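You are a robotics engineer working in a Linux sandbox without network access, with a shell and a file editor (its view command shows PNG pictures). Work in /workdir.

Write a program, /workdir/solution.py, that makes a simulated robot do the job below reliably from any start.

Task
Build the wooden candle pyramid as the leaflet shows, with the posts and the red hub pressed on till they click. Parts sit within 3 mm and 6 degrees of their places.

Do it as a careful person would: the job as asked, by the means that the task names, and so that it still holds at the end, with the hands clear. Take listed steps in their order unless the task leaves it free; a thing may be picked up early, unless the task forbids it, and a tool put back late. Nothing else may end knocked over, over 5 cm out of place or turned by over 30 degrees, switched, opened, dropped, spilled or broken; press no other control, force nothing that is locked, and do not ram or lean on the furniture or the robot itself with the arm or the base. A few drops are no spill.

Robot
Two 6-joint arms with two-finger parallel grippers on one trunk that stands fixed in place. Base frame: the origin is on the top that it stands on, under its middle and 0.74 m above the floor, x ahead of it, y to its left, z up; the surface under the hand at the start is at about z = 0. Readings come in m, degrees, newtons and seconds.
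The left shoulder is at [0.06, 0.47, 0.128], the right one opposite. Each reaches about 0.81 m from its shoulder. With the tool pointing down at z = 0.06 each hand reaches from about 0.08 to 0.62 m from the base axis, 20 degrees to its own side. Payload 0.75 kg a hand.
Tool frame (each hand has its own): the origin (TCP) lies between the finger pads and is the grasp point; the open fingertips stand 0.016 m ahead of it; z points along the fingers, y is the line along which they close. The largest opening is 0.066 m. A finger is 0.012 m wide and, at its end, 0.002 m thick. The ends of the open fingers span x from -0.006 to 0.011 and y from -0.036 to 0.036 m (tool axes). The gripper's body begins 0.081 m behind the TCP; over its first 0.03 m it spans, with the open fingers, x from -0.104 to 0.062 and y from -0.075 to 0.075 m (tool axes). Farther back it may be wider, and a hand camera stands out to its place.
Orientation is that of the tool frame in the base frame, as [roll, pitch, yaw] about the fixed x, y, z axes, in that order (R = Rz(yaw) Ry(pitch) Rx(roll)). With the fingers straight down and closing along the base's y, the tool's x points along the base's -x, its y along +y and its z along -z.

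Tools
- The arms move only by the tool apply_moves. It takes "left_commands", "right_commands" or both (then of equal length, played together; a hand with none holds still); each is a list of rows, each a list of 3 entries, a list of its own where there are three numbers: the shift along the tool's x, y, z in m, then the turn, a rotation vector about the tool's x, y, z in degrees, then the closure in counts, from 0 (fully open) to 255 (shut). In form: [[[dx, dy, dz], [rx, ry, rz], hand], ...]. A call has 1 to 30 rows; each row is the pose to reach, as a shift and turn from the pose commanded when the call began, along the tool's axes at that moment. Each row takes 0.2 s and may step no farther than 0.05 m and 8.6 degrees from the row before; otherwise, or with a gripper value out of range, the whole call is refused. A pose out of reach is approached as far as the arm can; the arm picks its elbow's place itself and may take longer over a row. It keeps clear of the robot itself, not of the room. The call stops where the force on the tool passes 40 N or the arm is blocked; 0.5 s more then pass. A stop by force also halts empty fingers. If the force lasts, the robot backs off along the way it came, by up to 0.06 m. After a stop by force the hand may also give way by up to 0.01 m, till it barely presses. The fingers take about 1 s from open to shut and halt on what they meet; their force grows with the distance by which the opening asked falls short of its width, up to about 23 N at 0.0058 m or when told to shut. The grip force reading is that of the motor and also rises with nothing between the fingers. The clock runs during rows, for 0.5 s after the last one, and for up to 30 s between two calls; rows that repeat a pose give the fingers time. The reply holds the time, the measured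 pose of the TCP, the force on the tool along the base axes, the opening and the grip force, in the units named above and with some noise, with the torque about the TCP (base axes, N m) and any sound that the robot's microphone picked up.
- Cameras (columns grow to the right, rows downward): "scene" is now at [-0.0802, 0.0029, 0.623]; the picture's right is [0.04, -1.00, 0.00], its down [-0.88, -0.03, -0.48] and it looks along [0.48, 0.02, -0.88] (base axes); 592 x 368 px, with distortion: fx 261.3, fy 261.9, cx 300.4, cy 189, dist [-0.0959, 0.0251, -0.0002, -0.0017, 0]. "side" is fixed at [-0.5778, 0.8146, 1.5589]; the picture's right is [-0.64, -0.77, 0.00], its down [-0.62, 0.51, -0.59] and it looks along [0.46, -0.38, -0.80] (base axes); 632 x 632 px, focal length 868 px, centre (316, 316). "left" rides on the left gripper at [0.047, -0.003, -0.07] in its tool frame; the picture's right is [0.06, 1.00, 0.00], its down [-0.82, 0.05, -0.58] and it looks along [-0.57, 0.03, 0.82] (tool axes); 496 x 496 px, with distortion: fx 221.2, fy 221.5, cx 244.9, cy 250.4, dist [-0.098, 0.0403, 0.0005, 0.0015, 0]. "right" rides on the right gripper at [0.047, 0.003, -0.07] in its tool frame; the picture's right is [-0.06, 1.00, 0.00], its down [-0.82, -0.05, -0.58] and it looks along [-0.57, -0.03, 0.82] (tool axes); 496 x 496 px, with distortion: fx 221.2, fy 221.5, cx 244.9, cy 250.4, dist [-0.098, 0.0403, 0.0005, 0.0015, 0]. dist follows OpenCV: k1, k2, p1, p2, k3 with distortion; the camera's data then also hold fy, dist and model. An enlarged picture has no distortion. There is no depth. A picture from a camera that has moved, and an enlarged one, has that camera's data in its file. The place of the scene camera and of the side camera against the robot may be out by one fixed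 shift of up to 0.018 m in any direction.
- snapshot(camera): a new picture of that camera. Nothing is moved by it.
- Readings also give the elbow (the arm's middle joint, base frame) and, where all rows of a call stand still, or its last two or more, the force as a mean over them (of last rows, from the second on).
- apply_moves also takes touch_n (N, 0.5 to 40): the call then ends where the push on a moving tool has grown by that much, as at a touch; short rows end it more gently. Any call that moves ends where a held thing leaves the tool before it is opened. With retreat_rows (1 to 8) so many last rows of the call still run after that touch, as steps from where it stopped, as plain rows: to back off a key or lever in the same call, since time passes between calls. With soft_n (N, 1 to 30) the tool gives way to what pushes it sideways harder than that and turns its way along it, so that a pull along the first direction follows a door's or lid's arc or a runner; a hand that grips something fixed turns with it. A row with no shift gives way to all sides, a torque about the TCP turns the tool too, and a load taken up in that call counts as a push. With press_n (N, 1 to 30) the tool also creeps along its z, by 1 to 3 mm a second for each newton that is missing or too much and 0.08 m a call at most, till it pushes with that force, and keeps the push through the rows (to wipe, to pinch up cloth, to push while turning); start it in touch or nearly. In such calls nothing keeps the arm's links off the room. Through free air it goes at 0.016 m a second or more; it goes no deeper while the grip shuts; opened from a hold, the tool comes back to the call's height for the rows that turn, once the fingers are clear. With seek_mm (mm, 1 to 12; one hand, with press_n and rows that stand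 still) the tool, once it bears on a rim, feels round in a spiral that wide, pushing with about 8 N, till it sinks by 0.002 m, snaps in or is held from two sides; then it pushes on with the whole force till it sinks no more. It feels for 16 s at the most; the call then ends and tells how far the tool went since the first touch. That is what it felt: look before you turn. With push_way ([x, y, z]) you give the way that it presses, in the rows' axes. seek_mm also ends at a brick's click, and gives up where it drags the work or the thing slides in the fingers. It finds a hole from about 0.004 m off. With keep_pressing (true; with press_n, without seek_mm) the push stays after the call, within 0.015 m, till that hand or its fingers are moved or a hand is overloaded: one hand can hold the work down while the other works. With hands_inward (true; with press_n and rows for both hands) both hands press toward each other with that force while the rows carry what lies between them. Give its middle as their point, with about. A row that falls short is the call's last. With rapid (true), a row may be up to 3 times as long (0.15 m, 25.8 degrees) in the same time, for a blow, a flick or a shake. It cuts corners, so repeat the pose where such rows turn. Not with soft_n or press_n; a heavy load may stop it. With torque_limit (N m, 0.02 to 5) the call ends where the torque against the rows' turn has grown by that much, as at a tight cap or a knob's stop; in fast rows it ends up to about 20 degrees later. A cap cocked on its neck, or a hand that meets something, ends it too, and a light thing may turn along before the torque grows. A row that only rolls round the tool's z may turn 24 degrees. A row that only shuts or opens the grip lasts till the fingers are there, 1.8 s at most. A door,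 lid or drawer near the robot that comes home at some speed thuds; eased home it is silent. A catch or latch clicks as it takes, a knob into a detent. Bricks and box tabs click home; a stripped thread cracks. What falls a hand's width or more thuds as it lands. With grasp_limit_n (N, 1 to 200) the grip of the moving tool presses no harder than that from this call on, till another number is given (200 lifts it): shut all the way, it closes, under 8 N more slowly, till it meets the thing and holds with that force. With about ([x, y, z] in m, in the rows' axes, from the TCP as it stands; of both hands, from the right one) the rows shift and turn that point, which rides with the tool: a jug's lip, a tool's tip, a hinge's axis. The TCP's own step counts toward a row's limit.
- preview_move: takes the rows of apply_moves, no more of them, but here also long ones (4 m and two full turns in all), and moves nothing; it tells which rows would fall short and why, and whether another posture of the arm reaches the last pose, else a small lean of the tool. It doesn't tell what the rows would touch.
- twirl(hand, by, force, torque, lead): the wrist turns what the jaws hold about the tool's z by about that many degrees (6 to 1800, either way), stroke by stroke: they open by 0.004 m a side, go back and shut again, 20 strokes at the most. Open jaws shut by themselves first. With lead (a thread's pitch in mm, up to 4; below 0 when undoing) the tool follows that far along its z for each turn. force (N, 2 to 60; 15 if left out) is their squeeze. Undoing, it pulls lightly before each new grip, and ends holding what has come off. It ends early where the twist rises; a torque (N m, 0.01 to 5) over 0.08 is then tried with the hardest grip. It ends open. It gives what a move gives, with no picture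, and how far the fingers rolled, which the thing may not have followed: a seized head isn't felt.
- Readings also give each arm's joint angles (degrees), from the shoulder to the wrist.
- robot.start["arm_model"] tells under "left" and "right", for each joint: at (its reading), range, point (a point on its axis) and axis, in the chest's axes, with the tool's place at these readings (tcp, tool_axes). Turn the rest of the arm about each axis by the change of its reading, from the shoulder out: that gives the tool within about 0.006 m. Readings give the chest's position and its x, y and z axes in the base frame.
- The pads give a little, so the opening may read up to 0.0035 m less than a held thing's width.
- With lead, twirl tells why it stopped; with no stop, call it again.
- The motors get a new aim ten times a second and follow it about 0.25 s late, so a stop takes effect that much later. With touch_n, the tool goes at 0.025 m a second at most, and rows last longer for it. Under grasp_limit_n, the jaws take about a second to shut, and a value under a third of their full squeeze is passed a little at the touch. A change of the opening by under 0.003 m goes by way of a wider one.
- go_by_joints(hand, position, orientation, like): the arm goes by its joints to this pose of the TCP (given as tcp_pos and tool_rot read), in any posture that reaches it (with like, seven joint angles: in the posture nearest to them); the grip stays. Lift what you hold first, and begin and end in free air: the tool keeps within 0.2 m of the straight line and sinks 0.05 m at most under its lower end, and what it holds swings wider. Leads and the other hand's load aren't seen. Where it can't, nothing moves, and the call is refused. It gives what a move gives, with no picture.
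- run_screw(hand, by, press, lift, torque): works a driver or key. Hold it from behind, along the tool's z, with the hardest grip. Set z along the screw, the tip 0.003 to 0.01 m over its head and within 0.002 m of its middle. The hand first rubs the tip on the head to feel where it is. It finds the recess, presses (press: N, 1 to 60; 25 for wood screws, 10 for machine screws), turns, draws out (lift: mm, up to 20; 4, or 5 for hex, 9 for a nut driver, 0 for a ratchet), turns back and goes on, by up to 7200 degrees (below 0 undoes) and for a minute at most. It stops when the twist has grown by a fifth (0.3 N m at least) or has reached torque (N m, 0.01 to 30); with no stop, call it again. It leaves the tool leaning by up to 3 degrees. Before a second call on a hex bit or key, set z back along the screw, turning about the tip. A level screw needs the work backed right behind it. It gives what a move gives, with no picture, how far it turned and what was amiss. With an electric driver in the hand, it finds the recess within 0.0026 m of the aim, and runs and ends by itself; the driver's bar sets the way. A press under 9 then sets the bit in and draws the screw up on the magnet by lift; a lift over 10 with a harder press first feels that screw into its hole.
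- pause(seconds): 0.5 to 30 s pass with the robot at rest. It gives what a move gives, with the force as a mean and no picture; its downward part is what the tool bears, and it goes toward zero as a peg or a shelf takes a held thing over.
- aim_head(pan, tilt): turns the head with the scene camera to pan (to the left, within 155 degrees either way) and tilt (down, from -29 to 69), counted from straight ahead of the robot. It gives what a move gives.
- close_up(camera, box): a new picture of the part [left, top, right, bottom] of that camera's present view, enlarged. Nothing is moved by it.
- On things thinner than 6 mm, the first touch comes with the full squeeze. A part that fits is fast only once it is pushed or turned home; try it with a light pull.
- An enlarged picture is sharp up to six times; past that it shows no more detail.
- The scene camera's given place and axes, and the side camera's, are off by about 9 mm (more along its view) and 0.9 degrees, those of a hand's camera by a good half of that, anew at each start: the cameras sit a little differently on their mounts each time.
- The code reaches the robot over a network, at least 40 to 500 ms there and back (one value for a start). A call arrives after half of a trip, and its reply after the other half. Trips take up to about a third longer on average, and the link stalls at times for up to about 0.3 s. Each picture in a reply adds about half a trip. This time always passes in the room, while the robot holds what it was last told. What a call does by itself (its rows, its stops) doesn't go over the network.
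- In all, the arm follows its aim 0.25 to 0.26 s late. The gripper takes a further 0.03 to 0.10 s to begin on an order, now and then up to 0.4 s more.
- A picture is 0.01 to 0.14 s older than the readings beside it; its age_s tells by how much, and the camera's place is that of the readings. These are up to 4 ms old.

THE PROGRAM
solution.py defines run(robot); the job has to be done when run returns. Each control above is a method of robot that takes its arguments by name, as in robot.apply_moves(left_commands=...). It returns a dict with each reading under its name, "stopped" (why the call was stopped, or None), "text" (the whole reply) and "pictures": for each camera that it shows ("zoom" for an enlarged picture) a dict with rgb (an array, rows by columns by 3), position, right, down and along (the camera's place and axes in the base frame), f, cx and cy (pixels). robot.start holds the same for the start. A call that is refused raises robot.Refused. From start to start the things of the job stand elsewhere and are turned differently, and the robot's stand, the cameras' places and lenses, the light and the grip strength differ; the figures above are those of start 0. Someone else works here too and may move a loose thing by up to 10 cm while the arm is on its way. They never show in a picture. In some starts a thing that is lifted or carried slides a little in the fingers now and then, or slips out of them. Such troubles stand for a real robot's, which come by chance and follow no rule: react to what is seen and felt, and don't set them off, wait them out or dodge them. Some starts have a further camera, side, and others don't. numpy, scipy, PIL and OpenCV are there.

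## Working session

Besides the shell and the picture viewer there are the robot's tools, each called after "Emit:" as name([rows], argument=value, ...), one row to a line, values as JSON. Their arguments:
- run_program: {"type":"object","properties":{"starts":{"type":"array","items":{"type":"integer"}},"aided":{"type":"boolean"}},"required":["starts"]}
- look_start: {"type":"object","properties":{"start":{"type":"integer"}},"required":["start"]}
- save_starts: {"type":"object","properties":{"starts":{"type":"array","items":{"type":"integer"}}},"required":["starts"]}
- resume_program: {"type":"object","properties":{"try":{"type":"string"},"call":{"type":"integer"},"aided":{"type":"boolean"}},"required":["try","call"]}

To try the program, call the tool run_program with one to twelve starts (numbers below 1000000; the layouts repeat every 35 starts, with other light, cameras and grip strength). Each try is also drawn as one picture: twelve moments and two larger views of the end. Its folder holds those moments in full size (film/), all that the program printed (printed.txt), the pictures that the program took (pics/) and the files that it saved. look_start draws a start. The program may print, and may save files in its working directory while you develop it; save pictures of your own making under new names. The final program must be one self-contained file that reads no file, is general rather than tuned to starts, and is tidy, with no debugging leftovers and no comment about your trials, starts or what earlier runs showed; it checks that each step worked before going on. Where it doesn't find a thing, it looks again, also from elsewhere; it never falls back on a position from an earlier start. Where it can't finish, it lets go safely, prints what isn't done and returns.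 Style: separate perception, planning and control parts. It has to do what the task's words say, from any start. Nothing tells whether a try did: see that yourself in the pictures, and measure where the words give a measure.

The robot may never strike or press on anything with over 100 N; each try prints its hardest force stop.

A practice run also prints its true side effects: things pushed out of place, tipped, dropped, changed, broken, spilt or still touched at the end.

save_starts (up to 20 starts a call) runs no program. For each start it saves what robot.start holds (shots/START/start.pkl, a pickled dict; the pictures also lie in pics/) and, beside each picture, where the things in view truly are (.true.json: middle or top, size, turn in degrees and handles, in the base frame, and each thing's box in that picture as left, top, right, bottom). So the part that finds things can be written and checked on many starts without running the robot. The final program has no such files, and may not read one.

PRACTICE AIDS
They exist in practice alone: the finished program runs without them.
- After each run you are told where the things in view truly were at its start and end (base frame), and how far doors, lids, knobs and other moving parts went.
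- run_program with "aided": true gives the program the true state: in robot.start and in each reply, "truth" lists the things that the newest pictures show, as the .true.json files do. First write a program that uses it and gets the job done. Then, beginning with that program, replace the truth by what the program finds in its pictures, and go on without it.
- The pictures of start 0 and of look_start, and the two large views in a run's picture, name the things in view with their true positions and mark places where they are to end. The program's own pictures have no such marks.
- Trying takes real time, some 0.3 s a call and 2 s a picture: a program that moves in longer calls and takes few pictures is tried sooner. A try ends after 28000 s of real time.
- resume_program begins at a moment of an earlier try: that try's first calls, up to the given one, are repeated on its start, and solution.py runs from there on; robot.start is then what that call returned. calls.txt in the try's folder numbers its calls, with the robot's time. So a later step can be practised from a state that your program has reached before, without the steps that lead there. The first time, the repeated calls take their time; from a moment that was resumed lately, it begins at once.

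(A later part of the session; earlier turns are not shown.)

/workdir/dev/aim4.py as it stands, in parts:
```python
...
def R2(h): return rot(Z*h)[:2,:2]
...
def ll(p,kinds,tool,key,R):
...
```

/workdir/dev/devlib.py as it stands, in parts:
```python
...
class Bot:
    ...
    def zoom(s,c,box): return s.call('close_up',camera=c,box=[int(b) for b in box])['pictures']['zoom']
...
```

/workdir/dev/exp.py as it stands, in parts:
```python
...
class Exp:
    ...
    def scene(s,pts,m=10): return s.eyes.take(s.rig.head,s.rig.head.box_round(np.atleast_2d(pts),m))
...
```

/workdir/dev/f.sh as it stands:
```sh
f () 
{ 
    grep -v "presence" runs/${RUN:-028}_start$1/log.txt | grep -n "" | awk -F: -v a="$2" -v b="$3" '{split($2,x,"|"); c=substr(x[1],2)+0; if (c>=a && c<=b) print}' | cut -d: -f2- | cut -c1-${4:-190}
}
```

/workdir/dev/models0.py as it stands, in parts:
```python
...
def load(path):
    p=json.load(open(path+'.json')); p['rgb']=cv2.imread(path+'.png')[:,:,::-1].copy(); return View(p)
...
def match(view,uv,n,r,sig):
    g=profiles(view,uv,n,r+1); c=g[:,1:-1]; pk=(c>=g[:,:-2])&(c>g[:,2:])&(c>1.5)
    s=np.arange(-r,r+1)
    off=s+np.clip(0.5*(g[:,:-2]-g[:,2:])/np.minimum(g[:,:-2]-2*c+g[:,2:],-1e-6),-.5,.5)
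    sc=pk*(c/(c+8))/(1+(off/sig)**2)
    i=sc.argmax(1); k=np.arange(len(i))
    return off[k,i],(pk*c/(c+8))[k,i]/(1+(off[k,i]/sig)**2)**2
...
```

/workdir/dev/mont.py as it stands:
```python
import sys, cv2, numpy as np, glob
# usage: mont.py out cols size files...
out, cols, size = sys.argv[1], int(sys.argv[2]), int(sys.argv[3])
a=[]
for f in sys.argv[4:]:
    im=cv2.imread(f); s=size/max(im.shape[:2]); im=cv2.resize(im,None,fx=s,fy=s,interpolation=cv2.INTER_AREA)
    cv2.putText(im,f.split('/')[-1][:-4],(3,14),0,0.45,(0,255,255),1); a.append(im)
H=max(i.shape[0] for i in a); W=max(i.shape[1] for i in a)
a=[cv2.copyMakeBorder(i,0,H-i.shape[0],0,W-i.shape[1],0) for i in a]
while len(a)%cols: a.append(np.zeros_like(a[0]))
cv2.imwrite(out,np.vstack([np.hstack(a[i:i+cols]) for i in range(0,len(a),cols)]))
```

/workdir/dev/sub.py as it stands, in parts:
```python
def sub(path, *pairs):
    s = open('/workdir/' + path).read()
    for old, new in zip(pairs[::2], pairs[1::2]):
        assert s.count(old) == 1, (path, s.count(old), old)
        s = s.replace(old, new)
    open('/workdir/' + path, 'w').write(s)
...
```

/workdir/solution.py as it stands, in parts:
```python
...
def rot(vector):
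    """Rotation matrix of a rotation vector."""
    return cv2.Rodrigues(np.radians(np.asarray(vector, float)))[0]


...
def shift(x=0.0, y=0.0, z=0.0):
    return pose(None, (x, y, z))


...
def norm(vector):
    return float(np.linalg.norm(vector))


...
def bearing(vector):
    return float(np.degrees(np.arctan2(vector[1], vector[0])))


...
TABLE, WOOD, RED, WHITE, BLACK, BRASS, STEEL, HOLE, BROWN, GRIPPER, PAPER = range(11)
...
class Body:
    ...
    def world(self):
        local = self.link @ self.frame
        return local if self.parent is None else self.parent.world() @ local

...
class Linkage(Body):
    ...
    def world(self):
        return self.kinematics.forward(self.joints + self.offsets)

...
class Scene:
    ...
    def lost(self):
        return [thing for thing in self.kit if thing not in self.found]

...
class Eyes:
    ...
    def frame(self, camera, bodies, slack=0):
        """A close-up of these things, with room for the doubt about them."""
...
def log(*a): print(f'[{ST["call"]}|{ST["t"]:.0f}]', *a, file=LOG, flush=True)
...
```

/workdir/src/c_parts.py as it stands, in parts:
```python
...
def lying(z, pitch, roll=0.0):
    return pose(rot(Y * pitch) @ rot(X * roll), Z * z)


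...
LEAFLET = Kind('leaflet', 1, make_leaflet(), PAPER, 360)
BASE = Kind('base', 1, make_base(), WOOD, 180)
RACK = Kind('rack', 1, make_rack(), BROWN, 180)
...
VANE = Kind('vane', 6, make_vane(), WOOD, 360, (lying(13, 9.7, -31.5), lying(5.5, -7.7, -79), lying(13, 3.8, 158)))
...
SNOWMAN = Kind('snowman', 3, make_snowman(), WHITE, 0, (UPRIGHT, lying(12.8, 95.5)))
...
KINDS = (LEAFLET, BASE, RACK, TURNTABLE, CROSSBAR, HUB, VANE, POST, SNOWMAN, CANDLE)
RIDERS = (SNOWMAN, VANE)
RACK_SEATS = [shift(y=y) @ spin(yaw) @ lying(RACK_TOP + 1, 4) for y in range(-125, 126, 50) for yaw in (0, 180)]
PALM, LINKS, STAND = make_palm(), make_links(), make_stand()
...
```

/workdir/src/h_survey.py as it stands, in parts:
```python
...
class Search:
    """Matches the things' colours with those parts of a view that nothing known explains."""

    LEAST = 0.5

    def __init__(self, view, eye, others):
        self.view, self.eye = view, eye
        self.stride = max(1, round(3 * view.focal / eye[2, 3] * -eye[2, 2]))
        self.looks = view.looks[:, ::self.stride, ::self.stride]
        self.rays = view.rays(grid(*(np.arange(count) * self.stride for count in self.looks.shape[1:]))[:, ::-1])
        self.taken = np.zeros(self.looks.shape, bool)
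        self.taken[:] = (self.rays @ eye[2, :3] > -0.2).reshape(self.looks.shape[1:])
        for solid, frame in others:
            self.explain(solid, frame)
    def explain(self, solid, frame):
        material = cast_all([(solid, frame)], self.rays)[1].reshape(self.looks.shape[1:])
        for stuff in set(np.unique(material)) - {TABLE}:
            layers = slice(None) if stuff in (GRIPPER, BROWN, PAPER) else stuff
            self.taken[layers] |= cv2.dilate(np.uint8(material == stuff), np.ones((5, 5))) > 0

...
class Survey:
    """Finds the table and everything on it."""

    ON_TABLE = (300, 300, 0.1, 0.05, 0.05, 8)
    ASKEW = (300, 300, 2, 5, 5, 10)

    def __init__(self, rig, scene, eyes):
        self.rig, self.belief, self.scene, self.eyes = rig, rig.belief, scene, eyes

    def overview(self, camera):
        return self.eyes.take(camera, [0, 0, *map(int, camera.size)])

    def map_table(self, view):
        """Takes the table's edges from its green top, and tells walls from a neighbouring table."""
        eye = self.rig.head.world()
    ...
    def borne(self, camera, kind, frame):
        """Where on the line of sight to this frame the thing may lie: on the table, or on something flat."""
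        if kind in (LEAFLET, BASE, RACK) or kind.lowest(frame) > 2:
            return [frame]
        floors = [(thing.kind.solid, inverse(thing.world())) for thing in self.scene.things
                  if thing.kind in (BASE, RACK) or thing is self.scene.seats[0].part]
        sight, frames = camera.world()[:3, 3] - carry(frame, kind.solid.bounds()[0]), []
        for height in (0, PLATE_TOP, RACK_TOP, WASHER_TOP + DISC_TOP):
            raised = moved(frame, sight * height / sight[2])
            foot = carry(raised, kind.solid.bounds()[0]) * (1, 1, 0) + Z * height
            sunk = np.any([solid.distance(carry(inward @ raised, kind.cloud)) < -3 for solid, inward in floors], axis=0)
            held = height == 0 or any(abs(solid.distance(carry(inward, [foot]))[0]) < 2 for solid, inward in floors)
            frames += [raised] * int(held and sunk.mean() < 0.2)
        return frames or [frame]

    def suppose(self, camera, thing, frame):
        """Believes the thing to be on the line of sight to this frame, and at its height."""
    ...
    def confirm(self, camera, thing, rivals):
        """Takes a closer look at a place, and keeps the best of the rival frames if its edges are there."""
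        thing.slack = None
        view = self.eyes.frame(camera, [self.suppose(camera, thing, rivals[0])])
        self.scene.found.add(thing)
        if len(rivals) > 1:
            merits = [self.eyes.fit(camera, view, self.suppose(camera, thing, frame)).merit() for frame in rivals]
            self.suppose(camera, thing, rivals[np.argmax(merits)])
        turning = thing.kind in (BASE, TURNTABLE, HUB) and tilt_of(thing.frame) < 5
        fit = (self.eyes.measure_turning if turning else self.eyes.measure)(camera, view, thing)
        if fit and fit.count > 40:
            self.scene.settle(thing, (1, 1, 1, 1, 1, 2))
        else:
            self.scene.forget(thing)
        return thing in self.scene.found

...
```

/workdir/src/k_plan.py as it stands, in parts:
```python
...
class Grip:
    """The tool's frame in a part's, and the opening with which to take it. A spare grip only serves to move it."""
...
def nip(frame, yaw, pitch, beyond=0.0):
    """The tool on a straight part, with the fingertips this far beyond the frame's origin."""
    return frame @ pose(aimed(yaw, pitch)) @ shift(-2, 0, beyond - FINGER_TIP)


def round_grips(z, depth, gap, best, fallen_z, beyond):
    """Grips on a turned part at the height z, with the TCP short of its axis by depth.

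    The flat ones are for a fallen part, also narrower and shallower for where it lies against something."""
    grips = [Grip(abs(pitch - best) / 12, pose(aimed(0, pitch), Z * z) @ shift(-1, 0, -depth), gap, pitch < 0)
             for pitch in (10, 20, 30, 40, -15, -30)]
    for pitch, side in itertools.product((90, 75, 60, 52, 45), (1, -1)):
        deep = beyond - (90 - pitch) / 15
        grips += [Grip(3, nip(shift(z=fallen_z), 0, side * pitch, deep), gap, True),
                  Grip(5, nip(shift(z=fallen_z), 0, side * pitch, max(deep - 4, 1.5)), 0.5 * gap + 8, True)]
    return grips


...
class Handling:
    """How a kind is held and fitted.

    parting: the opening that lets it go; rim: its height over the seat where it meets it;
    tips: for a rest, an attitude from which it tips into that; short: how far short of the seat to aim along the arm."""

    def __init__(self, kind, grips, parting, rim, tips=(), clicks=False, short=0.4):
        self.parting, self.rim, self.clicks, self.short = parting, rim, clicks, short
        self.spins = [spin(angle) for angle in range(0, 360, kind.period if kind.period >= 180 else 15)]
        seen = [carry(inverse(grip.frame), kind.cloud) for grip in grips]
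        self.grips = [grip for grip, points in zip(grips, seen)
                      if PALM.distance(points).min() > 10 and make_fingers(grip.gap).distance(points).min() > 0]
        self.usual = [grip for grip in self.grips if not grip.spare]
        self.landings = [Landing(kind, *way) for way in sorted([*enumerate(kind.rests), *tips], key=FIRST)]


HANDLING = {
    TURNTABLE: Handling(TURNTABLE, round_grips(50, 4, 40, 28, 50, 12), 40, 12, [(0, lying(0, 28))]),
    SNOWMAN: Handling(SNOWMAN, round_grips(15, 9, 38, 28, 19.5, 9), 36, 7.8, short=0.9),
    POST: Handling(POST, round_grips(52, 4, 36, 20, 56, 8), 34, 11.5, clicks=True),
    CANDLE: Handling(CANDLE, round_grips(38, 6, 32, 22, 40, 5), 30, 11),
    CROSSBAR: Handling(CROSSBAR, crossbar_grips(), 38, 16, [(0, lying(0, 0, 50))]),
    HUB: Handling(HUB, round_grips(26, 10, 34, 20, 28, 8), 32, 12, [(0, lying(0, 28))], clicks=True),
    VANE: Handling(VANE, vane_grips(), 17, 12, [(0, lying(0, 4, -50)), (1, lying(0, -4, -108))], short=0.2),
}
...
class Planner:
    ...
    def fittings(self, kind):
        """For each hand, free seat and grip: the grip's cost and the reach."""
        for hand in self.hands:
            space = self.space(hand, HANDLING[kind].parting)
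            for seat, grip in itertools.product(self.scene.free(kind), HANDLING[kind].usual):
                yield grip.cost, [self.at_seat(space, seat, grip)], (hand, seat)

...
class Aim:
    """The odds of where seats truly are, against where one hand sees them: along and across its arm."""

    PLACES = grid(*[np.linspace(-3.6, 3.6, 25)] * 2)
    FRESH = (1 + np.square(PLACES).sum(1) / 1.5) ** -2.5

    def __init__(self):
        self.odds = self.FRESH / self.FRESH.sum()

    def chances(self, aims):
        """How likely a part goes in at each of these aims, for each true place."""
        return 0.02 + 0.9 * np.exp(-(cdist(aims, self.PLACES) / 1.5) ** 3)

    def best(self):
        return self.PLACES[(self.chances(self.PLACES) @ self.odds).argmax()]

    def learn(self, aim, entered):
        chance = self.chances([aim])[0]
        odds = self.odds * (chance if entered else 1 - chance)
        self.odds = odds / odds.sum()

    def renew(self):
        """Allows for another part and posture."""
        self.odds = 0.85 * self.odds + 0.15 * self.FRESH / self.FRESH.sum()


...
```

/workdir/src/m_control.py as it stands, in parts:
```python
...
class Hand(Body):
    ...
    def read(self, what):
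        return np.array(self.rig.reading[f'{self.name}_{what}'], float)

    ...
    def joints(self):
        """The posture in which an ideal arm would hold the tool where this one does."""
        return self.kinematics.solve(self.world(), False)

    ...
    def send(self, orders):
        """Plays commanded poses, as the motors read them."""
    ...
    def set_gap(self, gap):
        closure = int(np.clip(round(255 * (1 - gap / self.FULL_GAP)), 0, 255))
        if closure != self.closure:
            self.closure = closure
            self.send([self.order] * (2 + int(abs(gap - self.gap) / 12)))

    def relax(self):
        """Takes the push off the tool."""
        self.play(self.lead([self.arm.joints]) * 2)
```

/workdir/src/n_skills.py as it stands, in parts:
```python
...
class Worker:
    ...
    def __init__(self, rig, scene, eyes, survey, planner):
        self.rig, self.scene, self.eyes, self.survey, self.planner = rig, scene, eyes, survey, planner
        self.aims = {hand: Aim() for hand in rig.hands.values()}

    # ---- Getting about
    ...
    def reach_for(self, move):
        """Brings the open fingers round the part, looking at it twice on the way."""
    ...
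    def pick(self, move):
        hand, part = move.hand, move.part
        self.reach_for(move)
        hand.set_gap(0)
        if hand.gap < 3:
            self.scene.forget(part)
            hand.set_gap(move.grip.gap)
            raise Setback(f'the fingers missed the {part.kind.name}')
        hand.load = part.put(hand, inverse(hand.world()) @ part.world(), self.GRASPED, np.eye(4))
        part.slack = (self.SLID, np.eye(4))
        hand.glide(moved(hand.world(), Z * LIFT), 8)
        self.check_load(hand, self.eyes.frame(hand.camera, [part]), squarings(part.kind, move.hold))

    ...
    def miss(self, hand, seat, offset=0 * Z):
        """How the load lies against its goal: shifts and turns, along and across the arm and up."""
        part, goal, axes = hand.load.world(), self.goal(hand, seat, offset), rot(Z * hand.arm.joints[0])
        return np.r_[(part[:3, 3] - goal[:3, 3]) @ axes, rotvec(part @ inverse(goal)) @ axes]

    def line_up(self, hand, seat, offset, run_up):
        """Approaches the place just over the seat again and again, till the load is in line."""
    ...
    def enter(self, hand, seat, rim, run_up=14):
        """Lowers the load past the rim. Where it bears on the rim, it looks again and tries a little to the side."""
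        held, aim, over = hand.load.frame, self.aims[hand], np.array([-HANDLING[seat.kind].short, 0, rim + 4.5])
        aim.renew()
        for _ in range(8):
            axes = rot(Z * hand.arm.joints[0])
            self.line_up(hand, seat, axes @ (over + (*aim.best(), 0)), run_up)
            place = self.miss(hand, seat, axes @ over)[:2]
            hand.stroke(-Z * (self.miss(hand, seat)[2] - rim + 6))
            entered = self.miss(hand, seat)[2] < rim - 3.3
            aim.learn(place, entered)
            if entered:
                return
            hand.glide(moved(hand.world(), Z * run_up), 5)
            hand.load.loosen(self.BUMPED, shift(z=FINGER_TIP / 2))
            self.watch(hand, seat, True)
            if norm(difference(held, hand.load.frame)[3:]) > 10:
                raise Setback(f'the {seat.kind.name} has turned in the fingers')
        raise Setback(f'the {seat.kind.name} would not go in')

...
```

View /tmp/a.png

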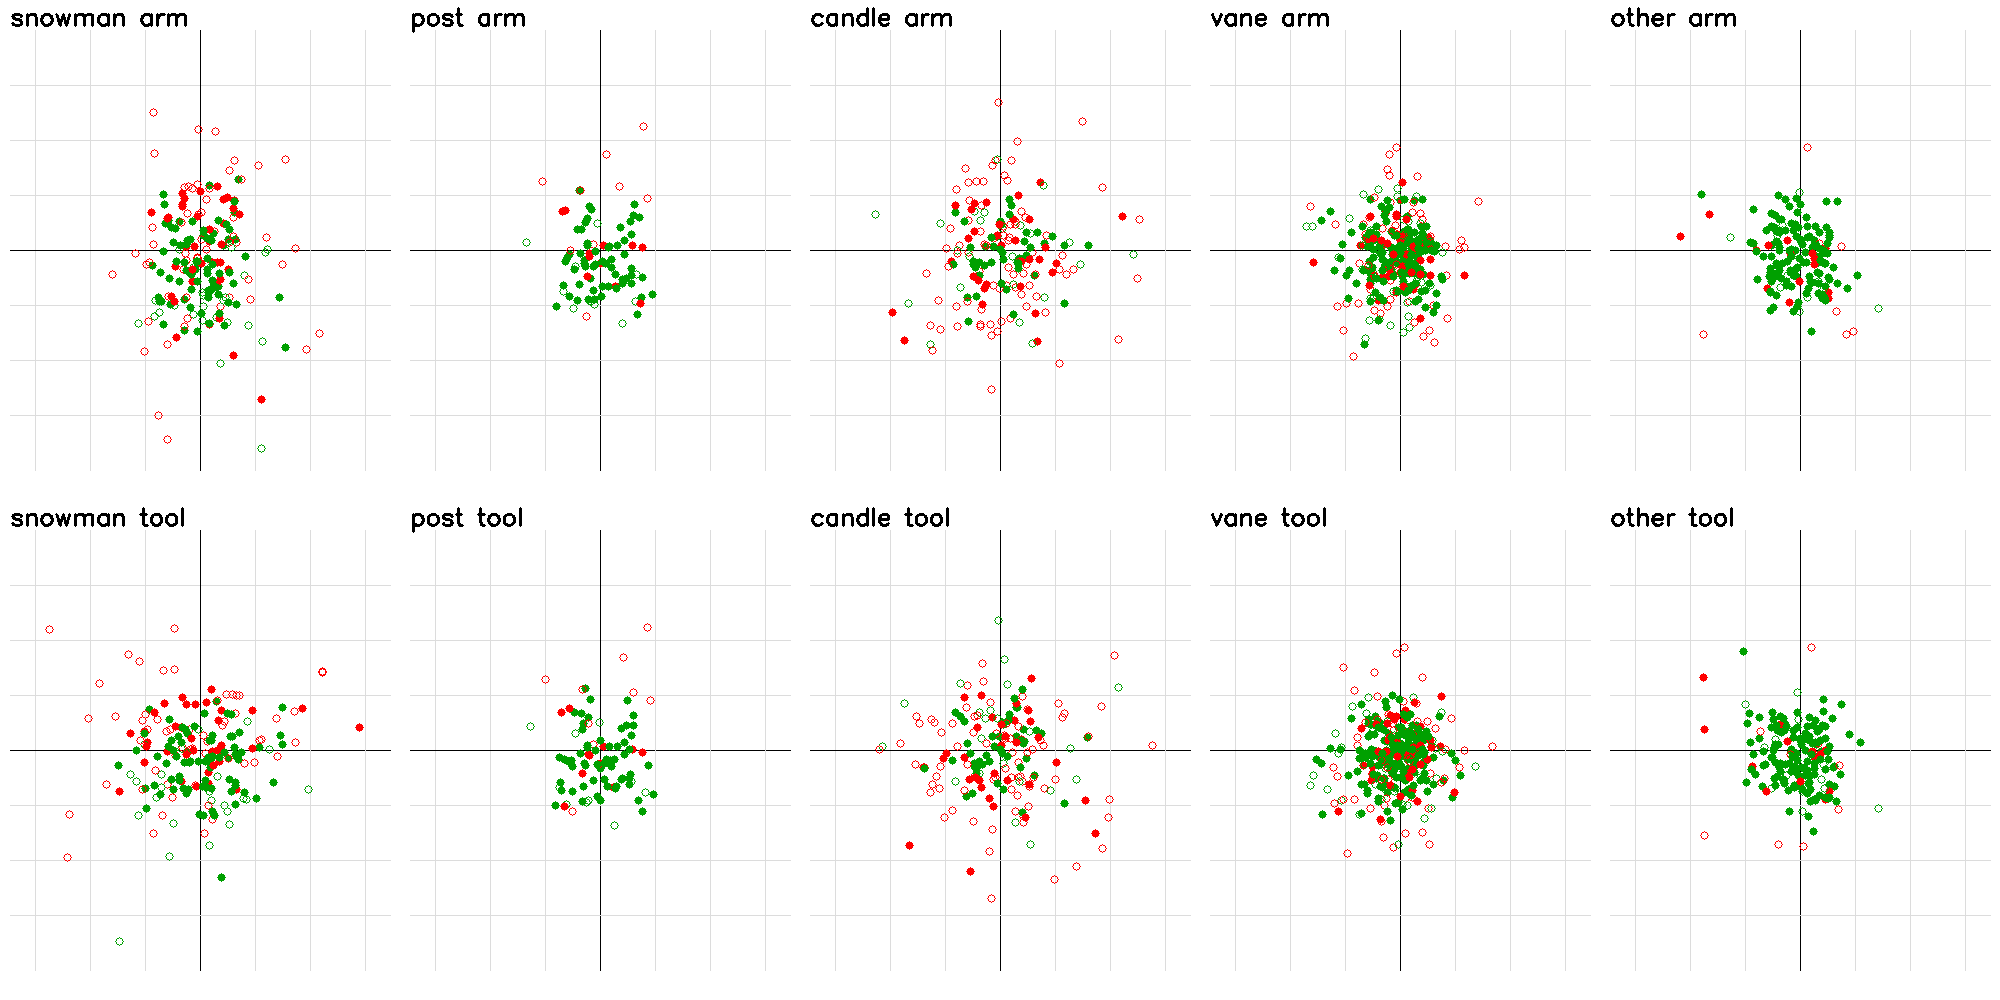

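```bash
cd /workdir; export OMP_NUM_THREADS=1; python - <<'E'
import sys
sys.argv=['x','fit','029','030','031']
exec(open('/workdir/dev/aim4.py').read().split("B=[(.6")[0])
ALL=S
for kinds,opts in ((['snowman'],[(-.9,0),(-.55,-.6)]),(['candle'],[(-.4,0),(-.9,1),(-.7,.7)]),(['vane'],[(-.2,0),(.1,-.4),(0,-.3)]),(['post'],[(-.4,0),(-.6,0)]),(['turntable','hub','crossbar','cross2'],[(-.4,0),(0,0),(.2,0)])):
  for c in opts:
    out=[]
    for run in ('029','030','031'):
        SS=[[(t[0],t[1],t[2],t[3],R2(t[4]),t[5]) for t in seq if t[0] in kinds] for d,seq in ALL if run+'_' in d]
        out.append(round(ll((.95,.02,.55,.5,.2,*c),kinds,1,lambda k,h:(k,h),1.6),1))
    print(kinds[0],c,[float(o) for o in out],round(sum(out),1))
E
```

```text
snowman (-0.9, 0) [-46.6, -34.3, -30.7] -111.6
snowman (-0.55, -0.6) [-43.3, -32.7, -30.9] -106.9
candle (-0.4, 0) [-29.9, -35.1, -31.9] -96.9
candle (-0.9, 1) [-28.6, -32.5, -28.7] -89.8
candle (-0.7, 0.7) [-28.8, -32.9, -29.1] -90.8
vane (-0.2, 0) [-41.1, -56.9, -57.1] -155.1
vane (0.1, -0.4) [-40.8, -57.5, -56.9] -155.2
vane (0, -0.3) [-41.0, -57.2, -56.8] -155.0
post (-0.4, 0) [-17.3, -17.7, -11.9] -46.9
post (-0.6, 0) [-18.1, -17.2, -12.1] -47.4
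turntable (-0.4, 0) [-26.0, -26.9, -32.0] -84.9
turntable (0, 0) [-21.3, -28.2, -32.0] -81.5
turntable (0.2, 0) [-20.7, -30.3, -33.4] -84.4
```

```bash
cd /workdir; for s in 44 49 47 46; do grep -n "SETBACK" runs/031_start$s/log.txt | cut -c1-140; done; . dev/f.sh; export RUN=031; f 44 196 225 190 | grep -v "approach off\|glide\|fit [0-9]"; echo; f 49 415 450 210 | grep -v "approach off"
```

```text
234:[203|428] !!!!! SETBACK the right arm has no free way
354:[306|613] !!!!! SETBACK the candle has turned in the fingers
733:[607|1186] !!!!! SETBACK the vane would not go in
404:[358|578] !!!!! SETBACK the hub is not where it was
503:[439|723] !!!!! SETBACK stopped in row 1 (left hand): the force on the tool passed its limit at 40 N (the readings are from after the st
511:[447|737] !!!!! SETBACK the vane is not where it was
116:[92|148] !!!!! SETBACK the turntable has turned in the fingers
325:[276|531] !!!!! SETBACK the candle has turned in the fingers
508:[419|743] !!!!! SETBACK the candle would not go in
923:[773|1430] !!!!! SETBACK the vane is not in the hand as it should be
[196|420]   lined up in 4 [ 0.33  0.35 -1.1  -0.03  0.05 -0.  ] aside [-0.4  0. ]
[197|421]   stroke -9.4 [-0.1   0.7   6.27 -0.09  0.17 -0.  ] F [ 1.1 -0.5  3.3] gap 14.3 q [58. 22. 92. -5. 46. -2.]
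[198|423]   TEXT ['heard: snap'] None
[198|423]   stroke -8.3 [ 1.    0.95  0.83 -0.03 -0.38  0.  ] F [-3.7 -5.6  6.2] gap 14.3 q [58. 23. 92. -5. 45. -3.]
[202|428]   LEFT post seated [ 0.22  0.14  0.73 -0.15 -0.1  -0.  ]
[202|428]   TRUTH [340. -51.  77.] -47.0 0 believed [347.3 -50.2  15.3] yaw 44 tilt 0.4
[203|428] ===== PICK post right cost 8.1 grip 1 spare False at [ 355.2 -255.5   -0. ] yaw -0 tilt 0.0 spot
[203|428] travel right to [ 341. -263.   98.] [ 38.  -8. 127.  -4.  41.  10.] room 7.6 8.2
[203|428] !!!!! SETBACK the right arm has no free way
[205|435] ===== PICK post right cost 8.3 grip 1 spare False at [ 355.2 -255.5   -0. ] yaw -0 tilt 0.0 spot
[205|435] travel right to [ 351. -271.   98.] [ 26.  -3. 122.  20.  49. -60.] room 11.6 8.2
[211|449]   grasp miss [-0.26  1.11 -0.34 -0.16 -0.16  0.14] F [ 0.3 -0.3  2.9] gap 35.9 q [ 31.   3. 125.  16.  40. -60.]
[214|453]   in hand [ 0.43 -0.02  0.94 -0.15 -0.62  0.37] F [ 1.   0.2 -5.3] gap 13.6 q [ 31.  -1. 122.  14.  46. -57.]
[214|453] ----- SET DOWN post [195.7 -15.8   0. ] yaw -0 tilt 0.0
[214|453] travel right to [196. -16.  90.] [ 73.  14. 101.   1.  44.  -2.] room 25.0 25.0
[218|463]   stroke -12.8  F [ 0.6 -0.3  5. ] gap 13.6 q [ 76.  18. 104.  -4.  37.  -2.]
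[222|468]   LEFT post loose [196.5 -15.4  -2.3] yaw 0 tilt 0.3
[222|468]   TRUTH [189. -18.  61.] -127.0 0 believed [196.5 -15.4  -2.3] yaw 0 tilt 0.3
[223|468] travel right to [ 399. -422.  373.] [  8.  -8.  72.   0. 100.   0.] room 5.5 25.0
[224|477] ===== PICK post left cost 0.2 grip 1 spare False at [196.5 -15.4  -2.3] yaw 0 tilt 0.3 
[224|477] travel left to [192.  -0.  96.] [-74.  17.  96.  -0.  47.   1.] room 25.0 9.1

[415|679]   grasp miss [ 0.32 -0.41 -0.69  0.18  0.    0.02] F [ 0.8 -1.   3.2] gap 21.8 q [-15.  12. 129.  47.  60. -78.]
[417|682]   glide off by [-0.25 -0.71 -0.36]  F [ 0.4  0.3 -4.3] gap 8.0 q [-14.   7. 127.  44.  64. -73.]
[418|682]   fit 151 left vane ok sup 0.95 n 210 sur 0.3 [ 0.01  0.35 -0.08  0.11 -0.14 -0.05]
[418|682]   in hand [ 1.1   0.04 -0.14  0.11 -0.19  0.1 ] F [ 0.4  0.3 -4.3] gap 8.0 q [-14.   6. 128.  44.  64. -73.]
[418|682] ----- FIT vane left [367.9  41.6 176. ] yaw 163 tilt 0.0
[418|682] travel left to [362.  43. 234.] [-60.  23.  59.  14.  83. -42.] room 25.0 12.5
[420|689]   fit 152 left vane ok sup 0.91 n 176 sur 0.2 [ 0.06  0.04  0.04  0.05 -0.03 -0.02]
[420|689]   fit 153 left hub ok sup 0.98 n 224 sur 0.9 [ 0.36 -0.59  0.02  0.06  0.   -2.88]
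[420|689]   turned hub by 0.1 lead 1412
[422|692]   fit 154 left vane ok sup 0.91 n 174 sur 0.1 [ 0.    0.01  0.02  0.02  0.03 -0.02]
[422|692]   fit 155 left hub ok sup 0.95 n 188 sur 0.8 [-0.13 -0.19  0.17  0.09 -0.01 -0.02]
[423|692]   head says [ 0.08  0.01 -0.07  0.14  0.04] 0.99/196 0.93/178
[423|692]   lined up in 2 [-0.54  0.14 -0.4   0.34  0.19  0.19] aside [-0.2 -0.3]
[424|695]   stroke -10.1 [-1.28 -0.23  5.22  0.26  0.25  0.13] F [  6.8 -10.6   3.3] gap 8.0 q [-59.  23.  66.  12.  76. -39.]
[425|696]   stroke -7.2 [-1.34 -0.72 -0.66  0.24 -0.03  0.1 ] F [  6.1 -10.9   2.3] gap 8.0 q [-59.  22.  67.  12.  74. -39.]
[426|696]   fit 156 left vane ok sup 0.89 n 177 sur 0.2 [ 0.01  0.    0.02  0.04  0.01 -0.02]
[426|696]   fit 157 left hub ok sup 0.88 n 131 sur 1.6 [ 0.37  0.2  -0.27  0.01  0.07  0.07]
[428|700]   swing gain 56 by 90
[431|706]   fit 158 left hub ok sup 0.95 n 221 sur 0.5 [-0.19  0.4  -0.12 -0.07 -0.01  0.81]
[431|706]   turned hub by 12.8 lead 4403
[431|706]   fit 159 left vane ok sup 0.91 n 183 sur 1.1 [ 0.29 -0.19 -0.59  0.9   2.63 -1.69]
[431|706]   LEFT vane seated [ 0.28 -0.12 -0.59  0.86  2.58 -1.49]
[431|706]   TRUTH [397.  98. 175.] 84.0 3 believed [389.5  56.9 175.3] yaw 84 tilt 2.8
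[432|706] ===== PICK vane left cost 15.0 grip 6 spare True at [ 86.6 119.6  13.1] yaw -10 tilt 34.1 spot
[432|706] travel left to [103. 122.  72.] [-83.   4. 116.  -0.  56. -71.] room 22.3 23.1
[435|718]   fit 160 left vane ok sup 0.94 n 216 sur 1.8 [ 0.35  1.82 -0.04 -0.29 -0.25 -0.39]
[437|720]   fit 161 left vane ok sup 0.93 n 217 sur 0.7 [-0.07 -0.04  0.39 -0.05  0.04 -0.  ]
[438|722]   grasp miss [-0.29  0.63 -0.33 -0.03  0.05  0.4 ] F [ 0.2 -0.7  3.4] gap 23.6 q [-82.   9. 120.  -2.  47. -65.]
[439|723]   TEXT ['stopped in row 1 (left hand): the force on the tool passed its limit at 40 N (the readings are from after the stop); the commanded pose is now the measured one'] stopped in row 1 (left hand):
[439|723] !!!!! SETBACK stopped in row 1 (left hand): the force on the tool passed its limit at 40 N (the readings are from after the stop); the commanded pose is now the measured one
[441|725] ===== PICK vane left cost 14.6 grip 178 spare True at [468.  308.3  12.9] yaw 101 tilt 32.4 spot
[441|725] travel left to [462. 319.  71.] [-21.  19.  95.   1.  65.  60.] room 14.1 24.8
[445|737]   fit 162 left vane FAIL sup 0.12/0.37 n 235 sur 1.9 [ 1.98 -9.38 -5.76 -4.61 -2.34  4.26]
[445|737]   FORGET vane [468.  308.3  12.9] yaw 101 tilt 32.4
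[447|737]   fit 163 left vane ok sup 0.95 n 235 sur 1.1 [-0.9   3.04 -0.07 -0.54  1.32 -3.07]
[447|737]   FOUND vane [482.5 312.8  11.6] yaw 109 tilt 33.7
[447|737] !!!!! SETBACK the vane is not where it was
[448|737] travel left to [399. 422. 373.] [ -8.  -8.  72.   0. 100.   0.] room 25.0 25.0
[450|749]   fit 164 scene base ok sup 0.96 n 239 sur 0.5 [-0.08  0.26  0.03 -0.01  0.    0.06]
```

```bash
cd /workdir; . dev/f.sh; export RUN=031; f 49 450 475 170 | grep -v "approach off" | head -40; grep -n "PICK vane" runs/031_start49/log.txt | cut -c1-130; sed -n 436,446p runs/031_start49/calls.txt; F=runs/031_start49/fits; python dev/mont.py /tmp/a.png 4 480 $F/160.jpg $F/161.jpg $F/162.jpg $F/163.jpg; f 49 350 362 170 | grep -v "approach off"
```

```text
[450|749]   fit 164 scene base ok sup 0.96 n 239 sur 0.5 [-0.08  0.26  0.03 -0.01  0.    0.06]
[451|749]   fit 165 scene vane FAIL sup 0.00/0.00 n 217 sur 0.0 [ 0.   -0.01 -0.    0.    0.02 -0.02]
[451|749]   FORGET vane [ 87.  120.   12.3] yaw -10 tilt 34.5
[452|749]   fit 166 scene hub ok sup 0.97 n 209 sur 0.8 [ 0.58  0.11  0.14 -0.03  0.15  0.31]
[452|749]   turned hub by 0.3 lead 1565
[452|749]   in seat? van 0.02
[452|749]   in seat? van 0.07
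[452|749]   in seat? van 0.15
[452|749]   in seat? van 0.42
[453|749]   fit 167 scene vane FAIL sup 0.14 n 217 sur 2.2 [ 8.36 -0.27  0.49  1.32 -6.77 -3.97]
[453|749]   FORGET vane [405.6  23.9 176. ] yaw -34 tilt 0.2
[455|749]   fit 168 scene vane FAIL sup 0.23 n 169 sur 0.8 [ 2.29 -0.24 -2.64 -0.37 -4.71  0.08]
[455|749]   FORGET vane [455.4 305.2   5.5] yaw -106 tilt 79.1
[456|749]   fit 169 scene vane FAIL sup 0.31 n 177 sur 2.2 [-6.05 -2.04 -4.04 -4.98  2.49 -2.58]
[456|749]   FORGET vane [455.6 327.7   5.5] yaw -96 tilt 79.1
[457|749]   fit 170 scene vane FAIL sup 0.31 n 155 sur 0.7 [-0.3  -3.04 -1.3   1.65  0.76  0.01]
[457|749]   FORGET vane [463.1 266.2  13. ] yaw 81 tilt 157.7
[458|749]   fit 171 scene vane FAIL sup 0.17 n 196 sur 0.9 [-1.3  -1.79 -1.22 -2.47  0.97  2.63]
[458|749]   FORGET vane [450.5 262.5  13. ] yaw 73 tilt 32.8
[459|749]   fit 172 scene vane FAIL sup 0.21 n 149 sur 0.9 [-3.15 -0.87 -1.76 -0.76  1.59 -0.52]
[459|749]   FORGET vane [451.5 304.7   5.5] yaw -86 tilt 79.1
[460|749]   fit 173 scene vane FAIL sup 0.16 n 197 sur 0.8 [ 1.06  0.84  3.   -0.4  -0.28  1.02]
[460|749]   FORGET vane [450.6 239.4   5.5] yaw 74 tilt 79.1
[462|749]   fit 174 scene vane FAIL sup 0.27 n 205 sur 1.9 [-4.13 -1.35 -4.94  0.22  2.96 -4.65]
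[462|749]   FORGET vane [456.2 320.5   5.5] yaw -106 tilt 79.1
[463|749]   fit 175 scene vane FAIL sup 0.14 n 202 sur 0.2 [ 0.26  0.29  0.22  0.35  0.78 -1.64]
[463|749]   FORGET vane [455.8 243.1  13. ] yaw 83 tilt 32.8
[464|749]   fit 176 scene vane FAIL sup 0.22 n 217 sur 2.1 [-6.83 -4.09 -3.43  0.5   4.6  -2.07]
[464|749]   FORGET vane [443.8 324.9  13. ] yaw -67 tilt 32.8
[465|749]   fit 177 scene vane FAIL sup 0.35 n 164 sur 1.1 [ 4.13  1.39  0.3  -0.04  2.4  -3.78]
[465|749]   FORGET vane [463.5 240.9  13. ] yaw 81 tilt 157.7
[466|749]   fit 178 scene vane ok sup 0.93 n 210 sur 1.1 [ 3.74 -3.47 -1.61 -0.9  -1.74  1.37]
[466|749]   FOUND vane [446.1 332.8  12.7] yaw -85 tilt 33.1
[466|749] ===== PICK vane left cost 16.0 grip 6 spare True at [474.9 260.4  12.1] yaw -95 tilt 34.6 spot
[466|749] travel left to [479. 245.  71.] [-27.  30.  78.  -3.  76.  71.] room 25.0 11.1
[468|794]   fit 179 left vane ok sup 0.34/0.91 n 217 sur 0.9 [-1.58  3.81  2.17  2.69  2.41 -2.41]
[470|796]   fit 180 left vane ok sup 0.89 n 217 sur 0.2 [ 0.08  0.05  0.02  0.12 -0.01  0.01]
[471|798]   grasp miss [ 0.66  0.04 -1.38  0.1   0.04  0.4 ] F [1.9 0.2 2.6] gap 23.9 q [-27.  32.  83.  -4.  66.  79.]
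[473|802]   glide off by [ 0.17 -0.23 -0.83]  F [ 1.8 -0.8 -4.4] gap 7.7 q [-27.  29.  80.  -3.  71.  79.]
[474|802]   fit 181 left vane ok sup 0.18/0.76/0.17 n 196 sur 1.8 [ 0.39  2.33  0.55 29.1  -3.59 -1.88]
439:[387|634] ===== PICK vane left cost 5.2 grip 0 spare False at [356.7 366.4  12.5] yaw 176 tilt 33.2 
468:[409|665] ===== PICK vane left cost 5.6 grip 1 spare False at [364.4 536.6  12.3] yaw -139 tilt 33.5 
497:[432|706] ===== PICK vane left cost 15.0 grip 6 spare True at [ 86.6 119.6  13.1] yaw -10 tilt 34.1 spot
505:[441|725] ===== PICK vane left cost 14.6 grip 178 spare True at [468.  308.3  12.9] yaw 101 tilt 32.4 spot
547:[466|749] ===== PICK vane left cost 16.0 grip 6 spare True at [474.9 260.4  12.1] yaw -95 tilt 34.6 spot
564:[483|818] ===== PICK vane left cost 4.9 grip 1 spare False at [115.6 205.   12.5] yaw -118 tilt 32.6 
616:[526|887] ===== PICK vane left cost 19.4 grip 181 spare True at [ 86.6 332.1  13.3] yaw 19 tilt 34.5 spot
640:[549|934] ===== PICK vane left cost 4.9 grip 0 spare False at [210.4 -92.7  12.4] yaw 126 tilt 31.9 
673:[578|992] ===== PICK vane left cost 17.7 grip 228 spare True at [482.6 312.7  11.7] yaw 109 tilt 33.8 spot
690:[597|1030] ===== PICK vane left cost 5.1 grip 0 spare False at [205.2  80.6  13. ] yaw 122 tilt 32.6 
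721:[622|1068] ===== PICK vane left cost 18.2 grip 226 spare True at [445.9 332.7  12.7] yaw -85 tilt 33.2 spot
738:[644|1121] ===== PICK vane left cost 4.9 grip 0 spare False at [228.5 -15.5  13.1] yaw 92 tilt 32.7 
436 720.0 s apply_moves
437 720.1 s close_up
438 722.0 s apply_moves
439 723.1 s apply_moves
440 724.7 s apply_moves
441 724.8 s close_up
442 728.6 s go_by_joints
443 735.3 s apply_moves
444 736.7 s apply_moves
445 736.8 s close_up
446 737.8 s close_up
[351|568]   fit 125 left crossbar ok sup 0.99 n 195 sur 0.1 [ 0.03 -0.09  0.01  0.09 -0.09 -0.02]
[351|568]   LEFT crossbar seated [ 0.03 -0.08  0.01  0.09 -0.09 -0.02]
[351|568]   TRUTH [390.  32. 127.] -90.0 0 believed [387.9  35.4 121. ] yaw -90 tilt 0.1
[352|568] travel left to [399. 422. 373.] [ -8.  -8.  72.   0. 100.   0.] room 17.3 25.0
[353|573] ===== PICK hub right cost 2.3 grip 2 spare False at [ 528.8 -394.5   -0. ] yaw 4 tilt 0.0 
[353|573] travel right to [ 511. -415.   74.] [ -3.  14. 108.  34.  44. -74.] room 25.0 23.4
[356|578]   fit 126 right hub FAIL sup 0.00/0.06 n 235 sur 3.5 [-18.58   5.82  -2.52  -1.87  -7.34   0.38]
[356|578]   FORGET hub [ 528.8 -394.5   -0. ] yaw 4 tilt 0.0
[358|578]   fit 127 right hub ok sup 0.79 n 236 sur 0.4 [ 0.74 -0.14  0.15  0.01 -0.08  0.09]
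[358|578]   turned hub by 6.1 lead 73
[358|578]   FOUND hub [ 472.5 -379.1    0. ] yaw 6 tilt 0.0
[358|578] !!!!! SETBACK the hub is not where it was
[359|578] ===== PICK hub right cost 2.6 grip 2 spare False at [ 472.5 -379.1    0. ] yaw 6 tilt 0.0 
[359|578] travel right to [ 452. -362.   74.] [ 28.   9. 114. -37.  50.  90.] room 25.0 24.9
[362|592]   fit 128 right hub ok sup 0.96 n 237 sur 1.7 [-0.18 -1.48 -0.17  0.    0.07  0.06]
```

View /tmp/a.png

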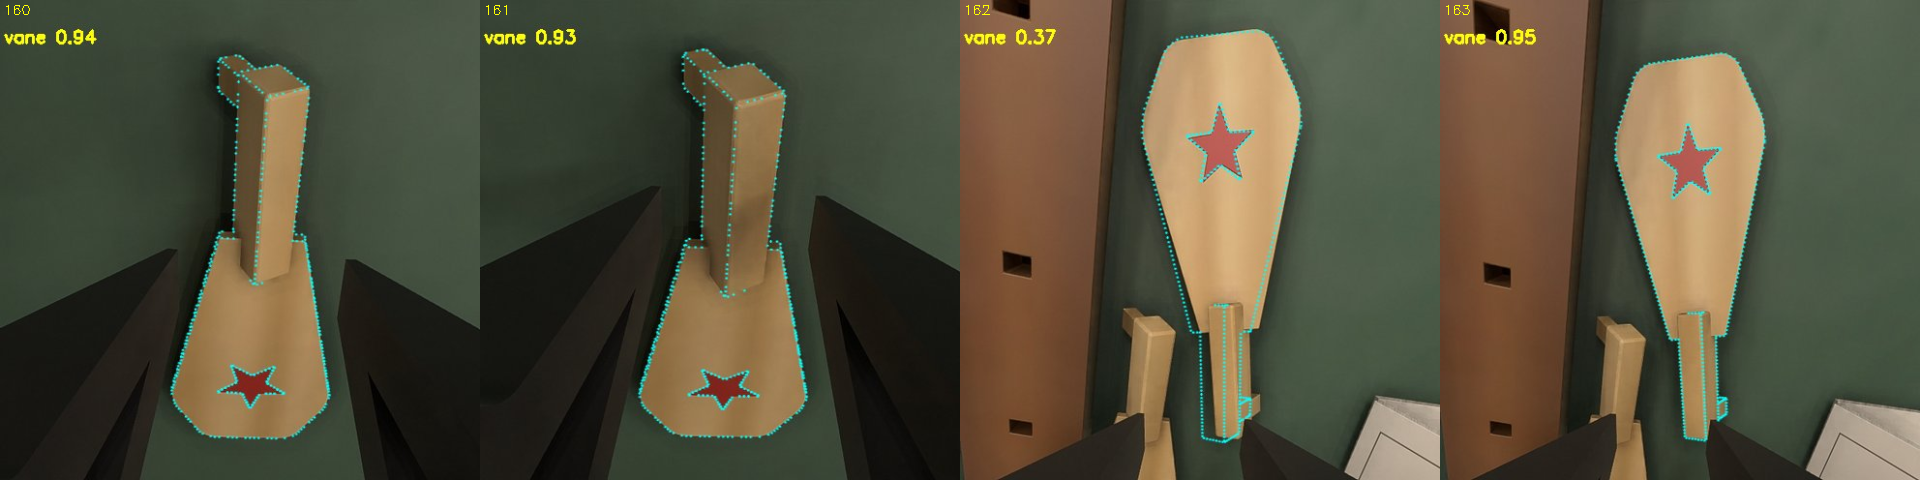

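```bash
cd /workdir; cat > /tmp/e2.py <<'E'
exec(open('/workdir/dev/sub.py').read())
sub('src/k_plan.py', """    tips: for a rest, an attitude from which it tips into that; short: how far short of the seat to aim along the arm.\"\"\"

    def __init__(self, kind, grips, parting, rim, tips=(), clicks=False, short=0.4):
        self.parting, self.rim, self.clicks, self.short = parting, rim, clicks, short
""", """    tips: for a rest, an attitude from which it tips into that;
    lead: how far beyond the seat to aim, along the arm and along the camera's sight.\"\"\"

    def __init__(self, kind, grips, parting, rim, tips=(), clicks=False, lead=(-0.1, 0)):
        self.parting, self.rim, self.clicks, self.lead = parting, rim, clicks, lead
""",
"36, 7.8, short=0.9),", "36, 7.8, lead=(-0.55, -0.55)),",
"34, 11.5, clicks=True),", "34, 11.5, clicks=True, lead=(-0.45, 0)),",
"40, 5), 30, 11),", "40, 5), 30, 11, lead=(-0.85, 0.9)),",
"(1, lying(0, -4, -108))], short=0.2),", "(1, lying(0, -4, -108))], lead=(-0.1, -0.2)),",
"""The odds of where seats truly are, against where one hand sees them: along and across its arm.""",
"""The odds of where seats truly are, against where one hand's camera sees them: along and across its sight.""",
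"""        grips += [Grip(3, nip(shift(z=fallen_z), 0, side * pitch, deep), gap, True),
                  Grip(5, nip(shift(z=fallen_z), 0, side * pitch, max(deep - 4, 1.5)), 0.5 * gap + 8, True)]
""", """        grips += [Grip(cost, nip(shift(z=fallen_z), 0, side * pitch, reach), opening, True)
                  for cost, reach, opening in ((3, deep, gap), (5, deep, gap / 2 + 8), (8, max(deep - 4, 1.5), gap / 2 + 8))]
""")
sub('src/n_skills.py', """        self.aims = {hand: Aim() for hand in rig.hands.values()}
""", """        self.aims = collections.defaultdict(Aim)
""",
"""        held, aim, over = hand.load.frame, self.aims[hand], np.array([-HANDLING[seat.kind].short, 0, rim + 4.5])
        aim.renew()
        for _ in range(8):
            axes = rot(Z * hand.arm.joints[0])
            self.line_up(hand, seat, axes @ (over + (*aim.best(), 0)), run_up)
            place = self.miss(hand, seat, axes @ over)[:2]
""", """        held, aim = hand.load.frame, self.aims[hand, seat.kind]
        arm, sight = rot(Z * hand.arm.joints[0]), rot(Z * bearing(hand.camera.world()[:3, 2]))
        over = np.c_[arm @ X, sight @ X] @ HANDLING[seat.kind].lead + Z * (rim + 4.5)
        aim.renew()
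        for _ in range(8):
            self.line_up(hand, seat, over + sight @ (*aim.best(), 0), run_up)
            place = (sight.T @ arm @ self.miss(hand, seat, over)[:3])[:2]
""",
"""        self.reach_for(move)
        hand.set_gap(0)
        if hand.gap < 3:
""", """        self.reach_for(move)
        hand.grasp()
        if hand.gap < 3:
""")
sub('src/m_control.py', """    def relax(self):""", """    def grasp(self):
        \"\"\"Shuts the fingers. If they lever against the table and are stopped, they go on from where the hand gave way.\"\"\"
        try:
            self.set_gap(0)
        except Setback:
            with contextlib.suppress(Setback):
                self.send([self.order] * 4)

    def relax(self):""")
sub('src/h_survey.py', """    LEAST = 0.5
""", """    LEAST = 0.5
    LOOKALIKES = {GRIPPER: slice(None), BROWN: slice(None), PAPER: slice(None), BLACK: [BLACK, WHITE]}
""",
"""            layers = slice(None) if stuff in (GRIPPER, BROWN, PAPER) else stuff
            self.taken[layers] |= cv2""", """            self.taken[self.LOOKALIKES.get(stuff, stuff)] |= cv2""",
"""    ASKEW = (300, 300, 2, 5, 5, 10)
""", """    ASKEW = (300, 300, 2, 5, 5, 10)
    LEANING = (2, 2, 2, 6, 6, 0)
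""",
"""        if kind in (LEAFLET, BASE, RACK) or kind.lowest""", """        if kind in STAYERS or kind.lowest""",
"""        thing.slack = None
        view = self.eyes.frame(camera, [self.suppose(camera, thing, rivals[0])])
""", """        thing.slack = None if thing.kind in STAYERS or len(self.scene.lost()) > 3 else (self.LEANING, None)
        view = self.eyes.frame(camera, [self.suppose(camera, thing, rivals[0])])
""")
sub('src/c_parts.py', """RIDERS = (SNOWMAN, VANE)
""", """STAYERS, RIDERS = (LEAFLET, BASE, RACK), (SNOWMAN, VANE)
""")
sub('src/o_job.py', """        for hand in self.hands:
            for point in points:
""", """        for hand in sorted(self.hands, key=lambda hand: norm(hand.kinematics.shoulder - points[0])):
            for point in points:
""")
E
python /tmp/e2.py; ./build.sh; awk 'length>130' solution.py; python dev/names.py | grep -v "unused local"; export OMP_NUM_THREADS=1; python - <<'E'
import re,glob,json
d='runs/031_start36'
fit={int(m[1]) for l in open(d+'/log.txt') for m in [re.match(r'\[(\d+)\|\d+\]\s+fit',l)] if m}
calls=[int(l.split()[0]) for l in open(d+'/calls.txt') if 'close_up' in l]; Z=sorted(glob.glob(d+'/pics/*zoom.png'))
print(len(calls),len(Z))
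for c,z in list(zip(calls,Z)):
    p=json.load(open(z[:-4]+'.json'))
    if 138<c<150 or 238<c<262: print(c,c in fit,round(p['f']),round(p['cx']),round(p['cy']),end=' | ')
E
```

```text
2564 solution.py
unused globals ['CUP_FLOOR', 'SLOT_RING', 'VANE_SEAT', 'run']
attrs unknown ['Counter', 'Refused', 'as_euler', 'as_matrix', 'as_rotvec', 'at', 'defaultdict', 'equations', 'from_euler', 'from_matrix', 'hand', 'itemgetter', 'neighbors', 'simplices', 'spot', 'start', 'suppress']
never read []
long lines []
234 234
139 True 1186 124 283 | 140 True 1238 111 360 | 141 False 258 298 189 | 142 True 1543 -618 0 | 143 True 1544 -618 11 | 144 False 258 298 189 | 145 True 1186 124 283 | 146 True 1528 -612 7 | 147 False 258 298 189 | 148 True 1186 124 283 | 149 True 1528 -612 7 | 240 False 258 298 189 | 241 True 1186 124 283 | 242 True 1238 111 360 | 243 False 258 298 189 | 244 True 1543 -618 0 | 245 True 1524 -616 -26 | 246 True 1519 1400 32 | 247 True 1520 -625 -15 | 248 True 1523 -621 5 | 249 False 683 308 338 | 250 False 688 308 107 | 251 False 639 737 335 | 252 False 640 738 109 | 253 True 1523 1378 18 | 254 True 1507 1370 17 | 255 True 1536 1333 17 | 256 False 629 -122 334 | 257 False 630 -122 109 | 258 True 1526 -616 5 | 259 True 1519 -631 -14 | 260 True 1523 -615 -29 | 261 True 1528 -600 -38 | 
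```

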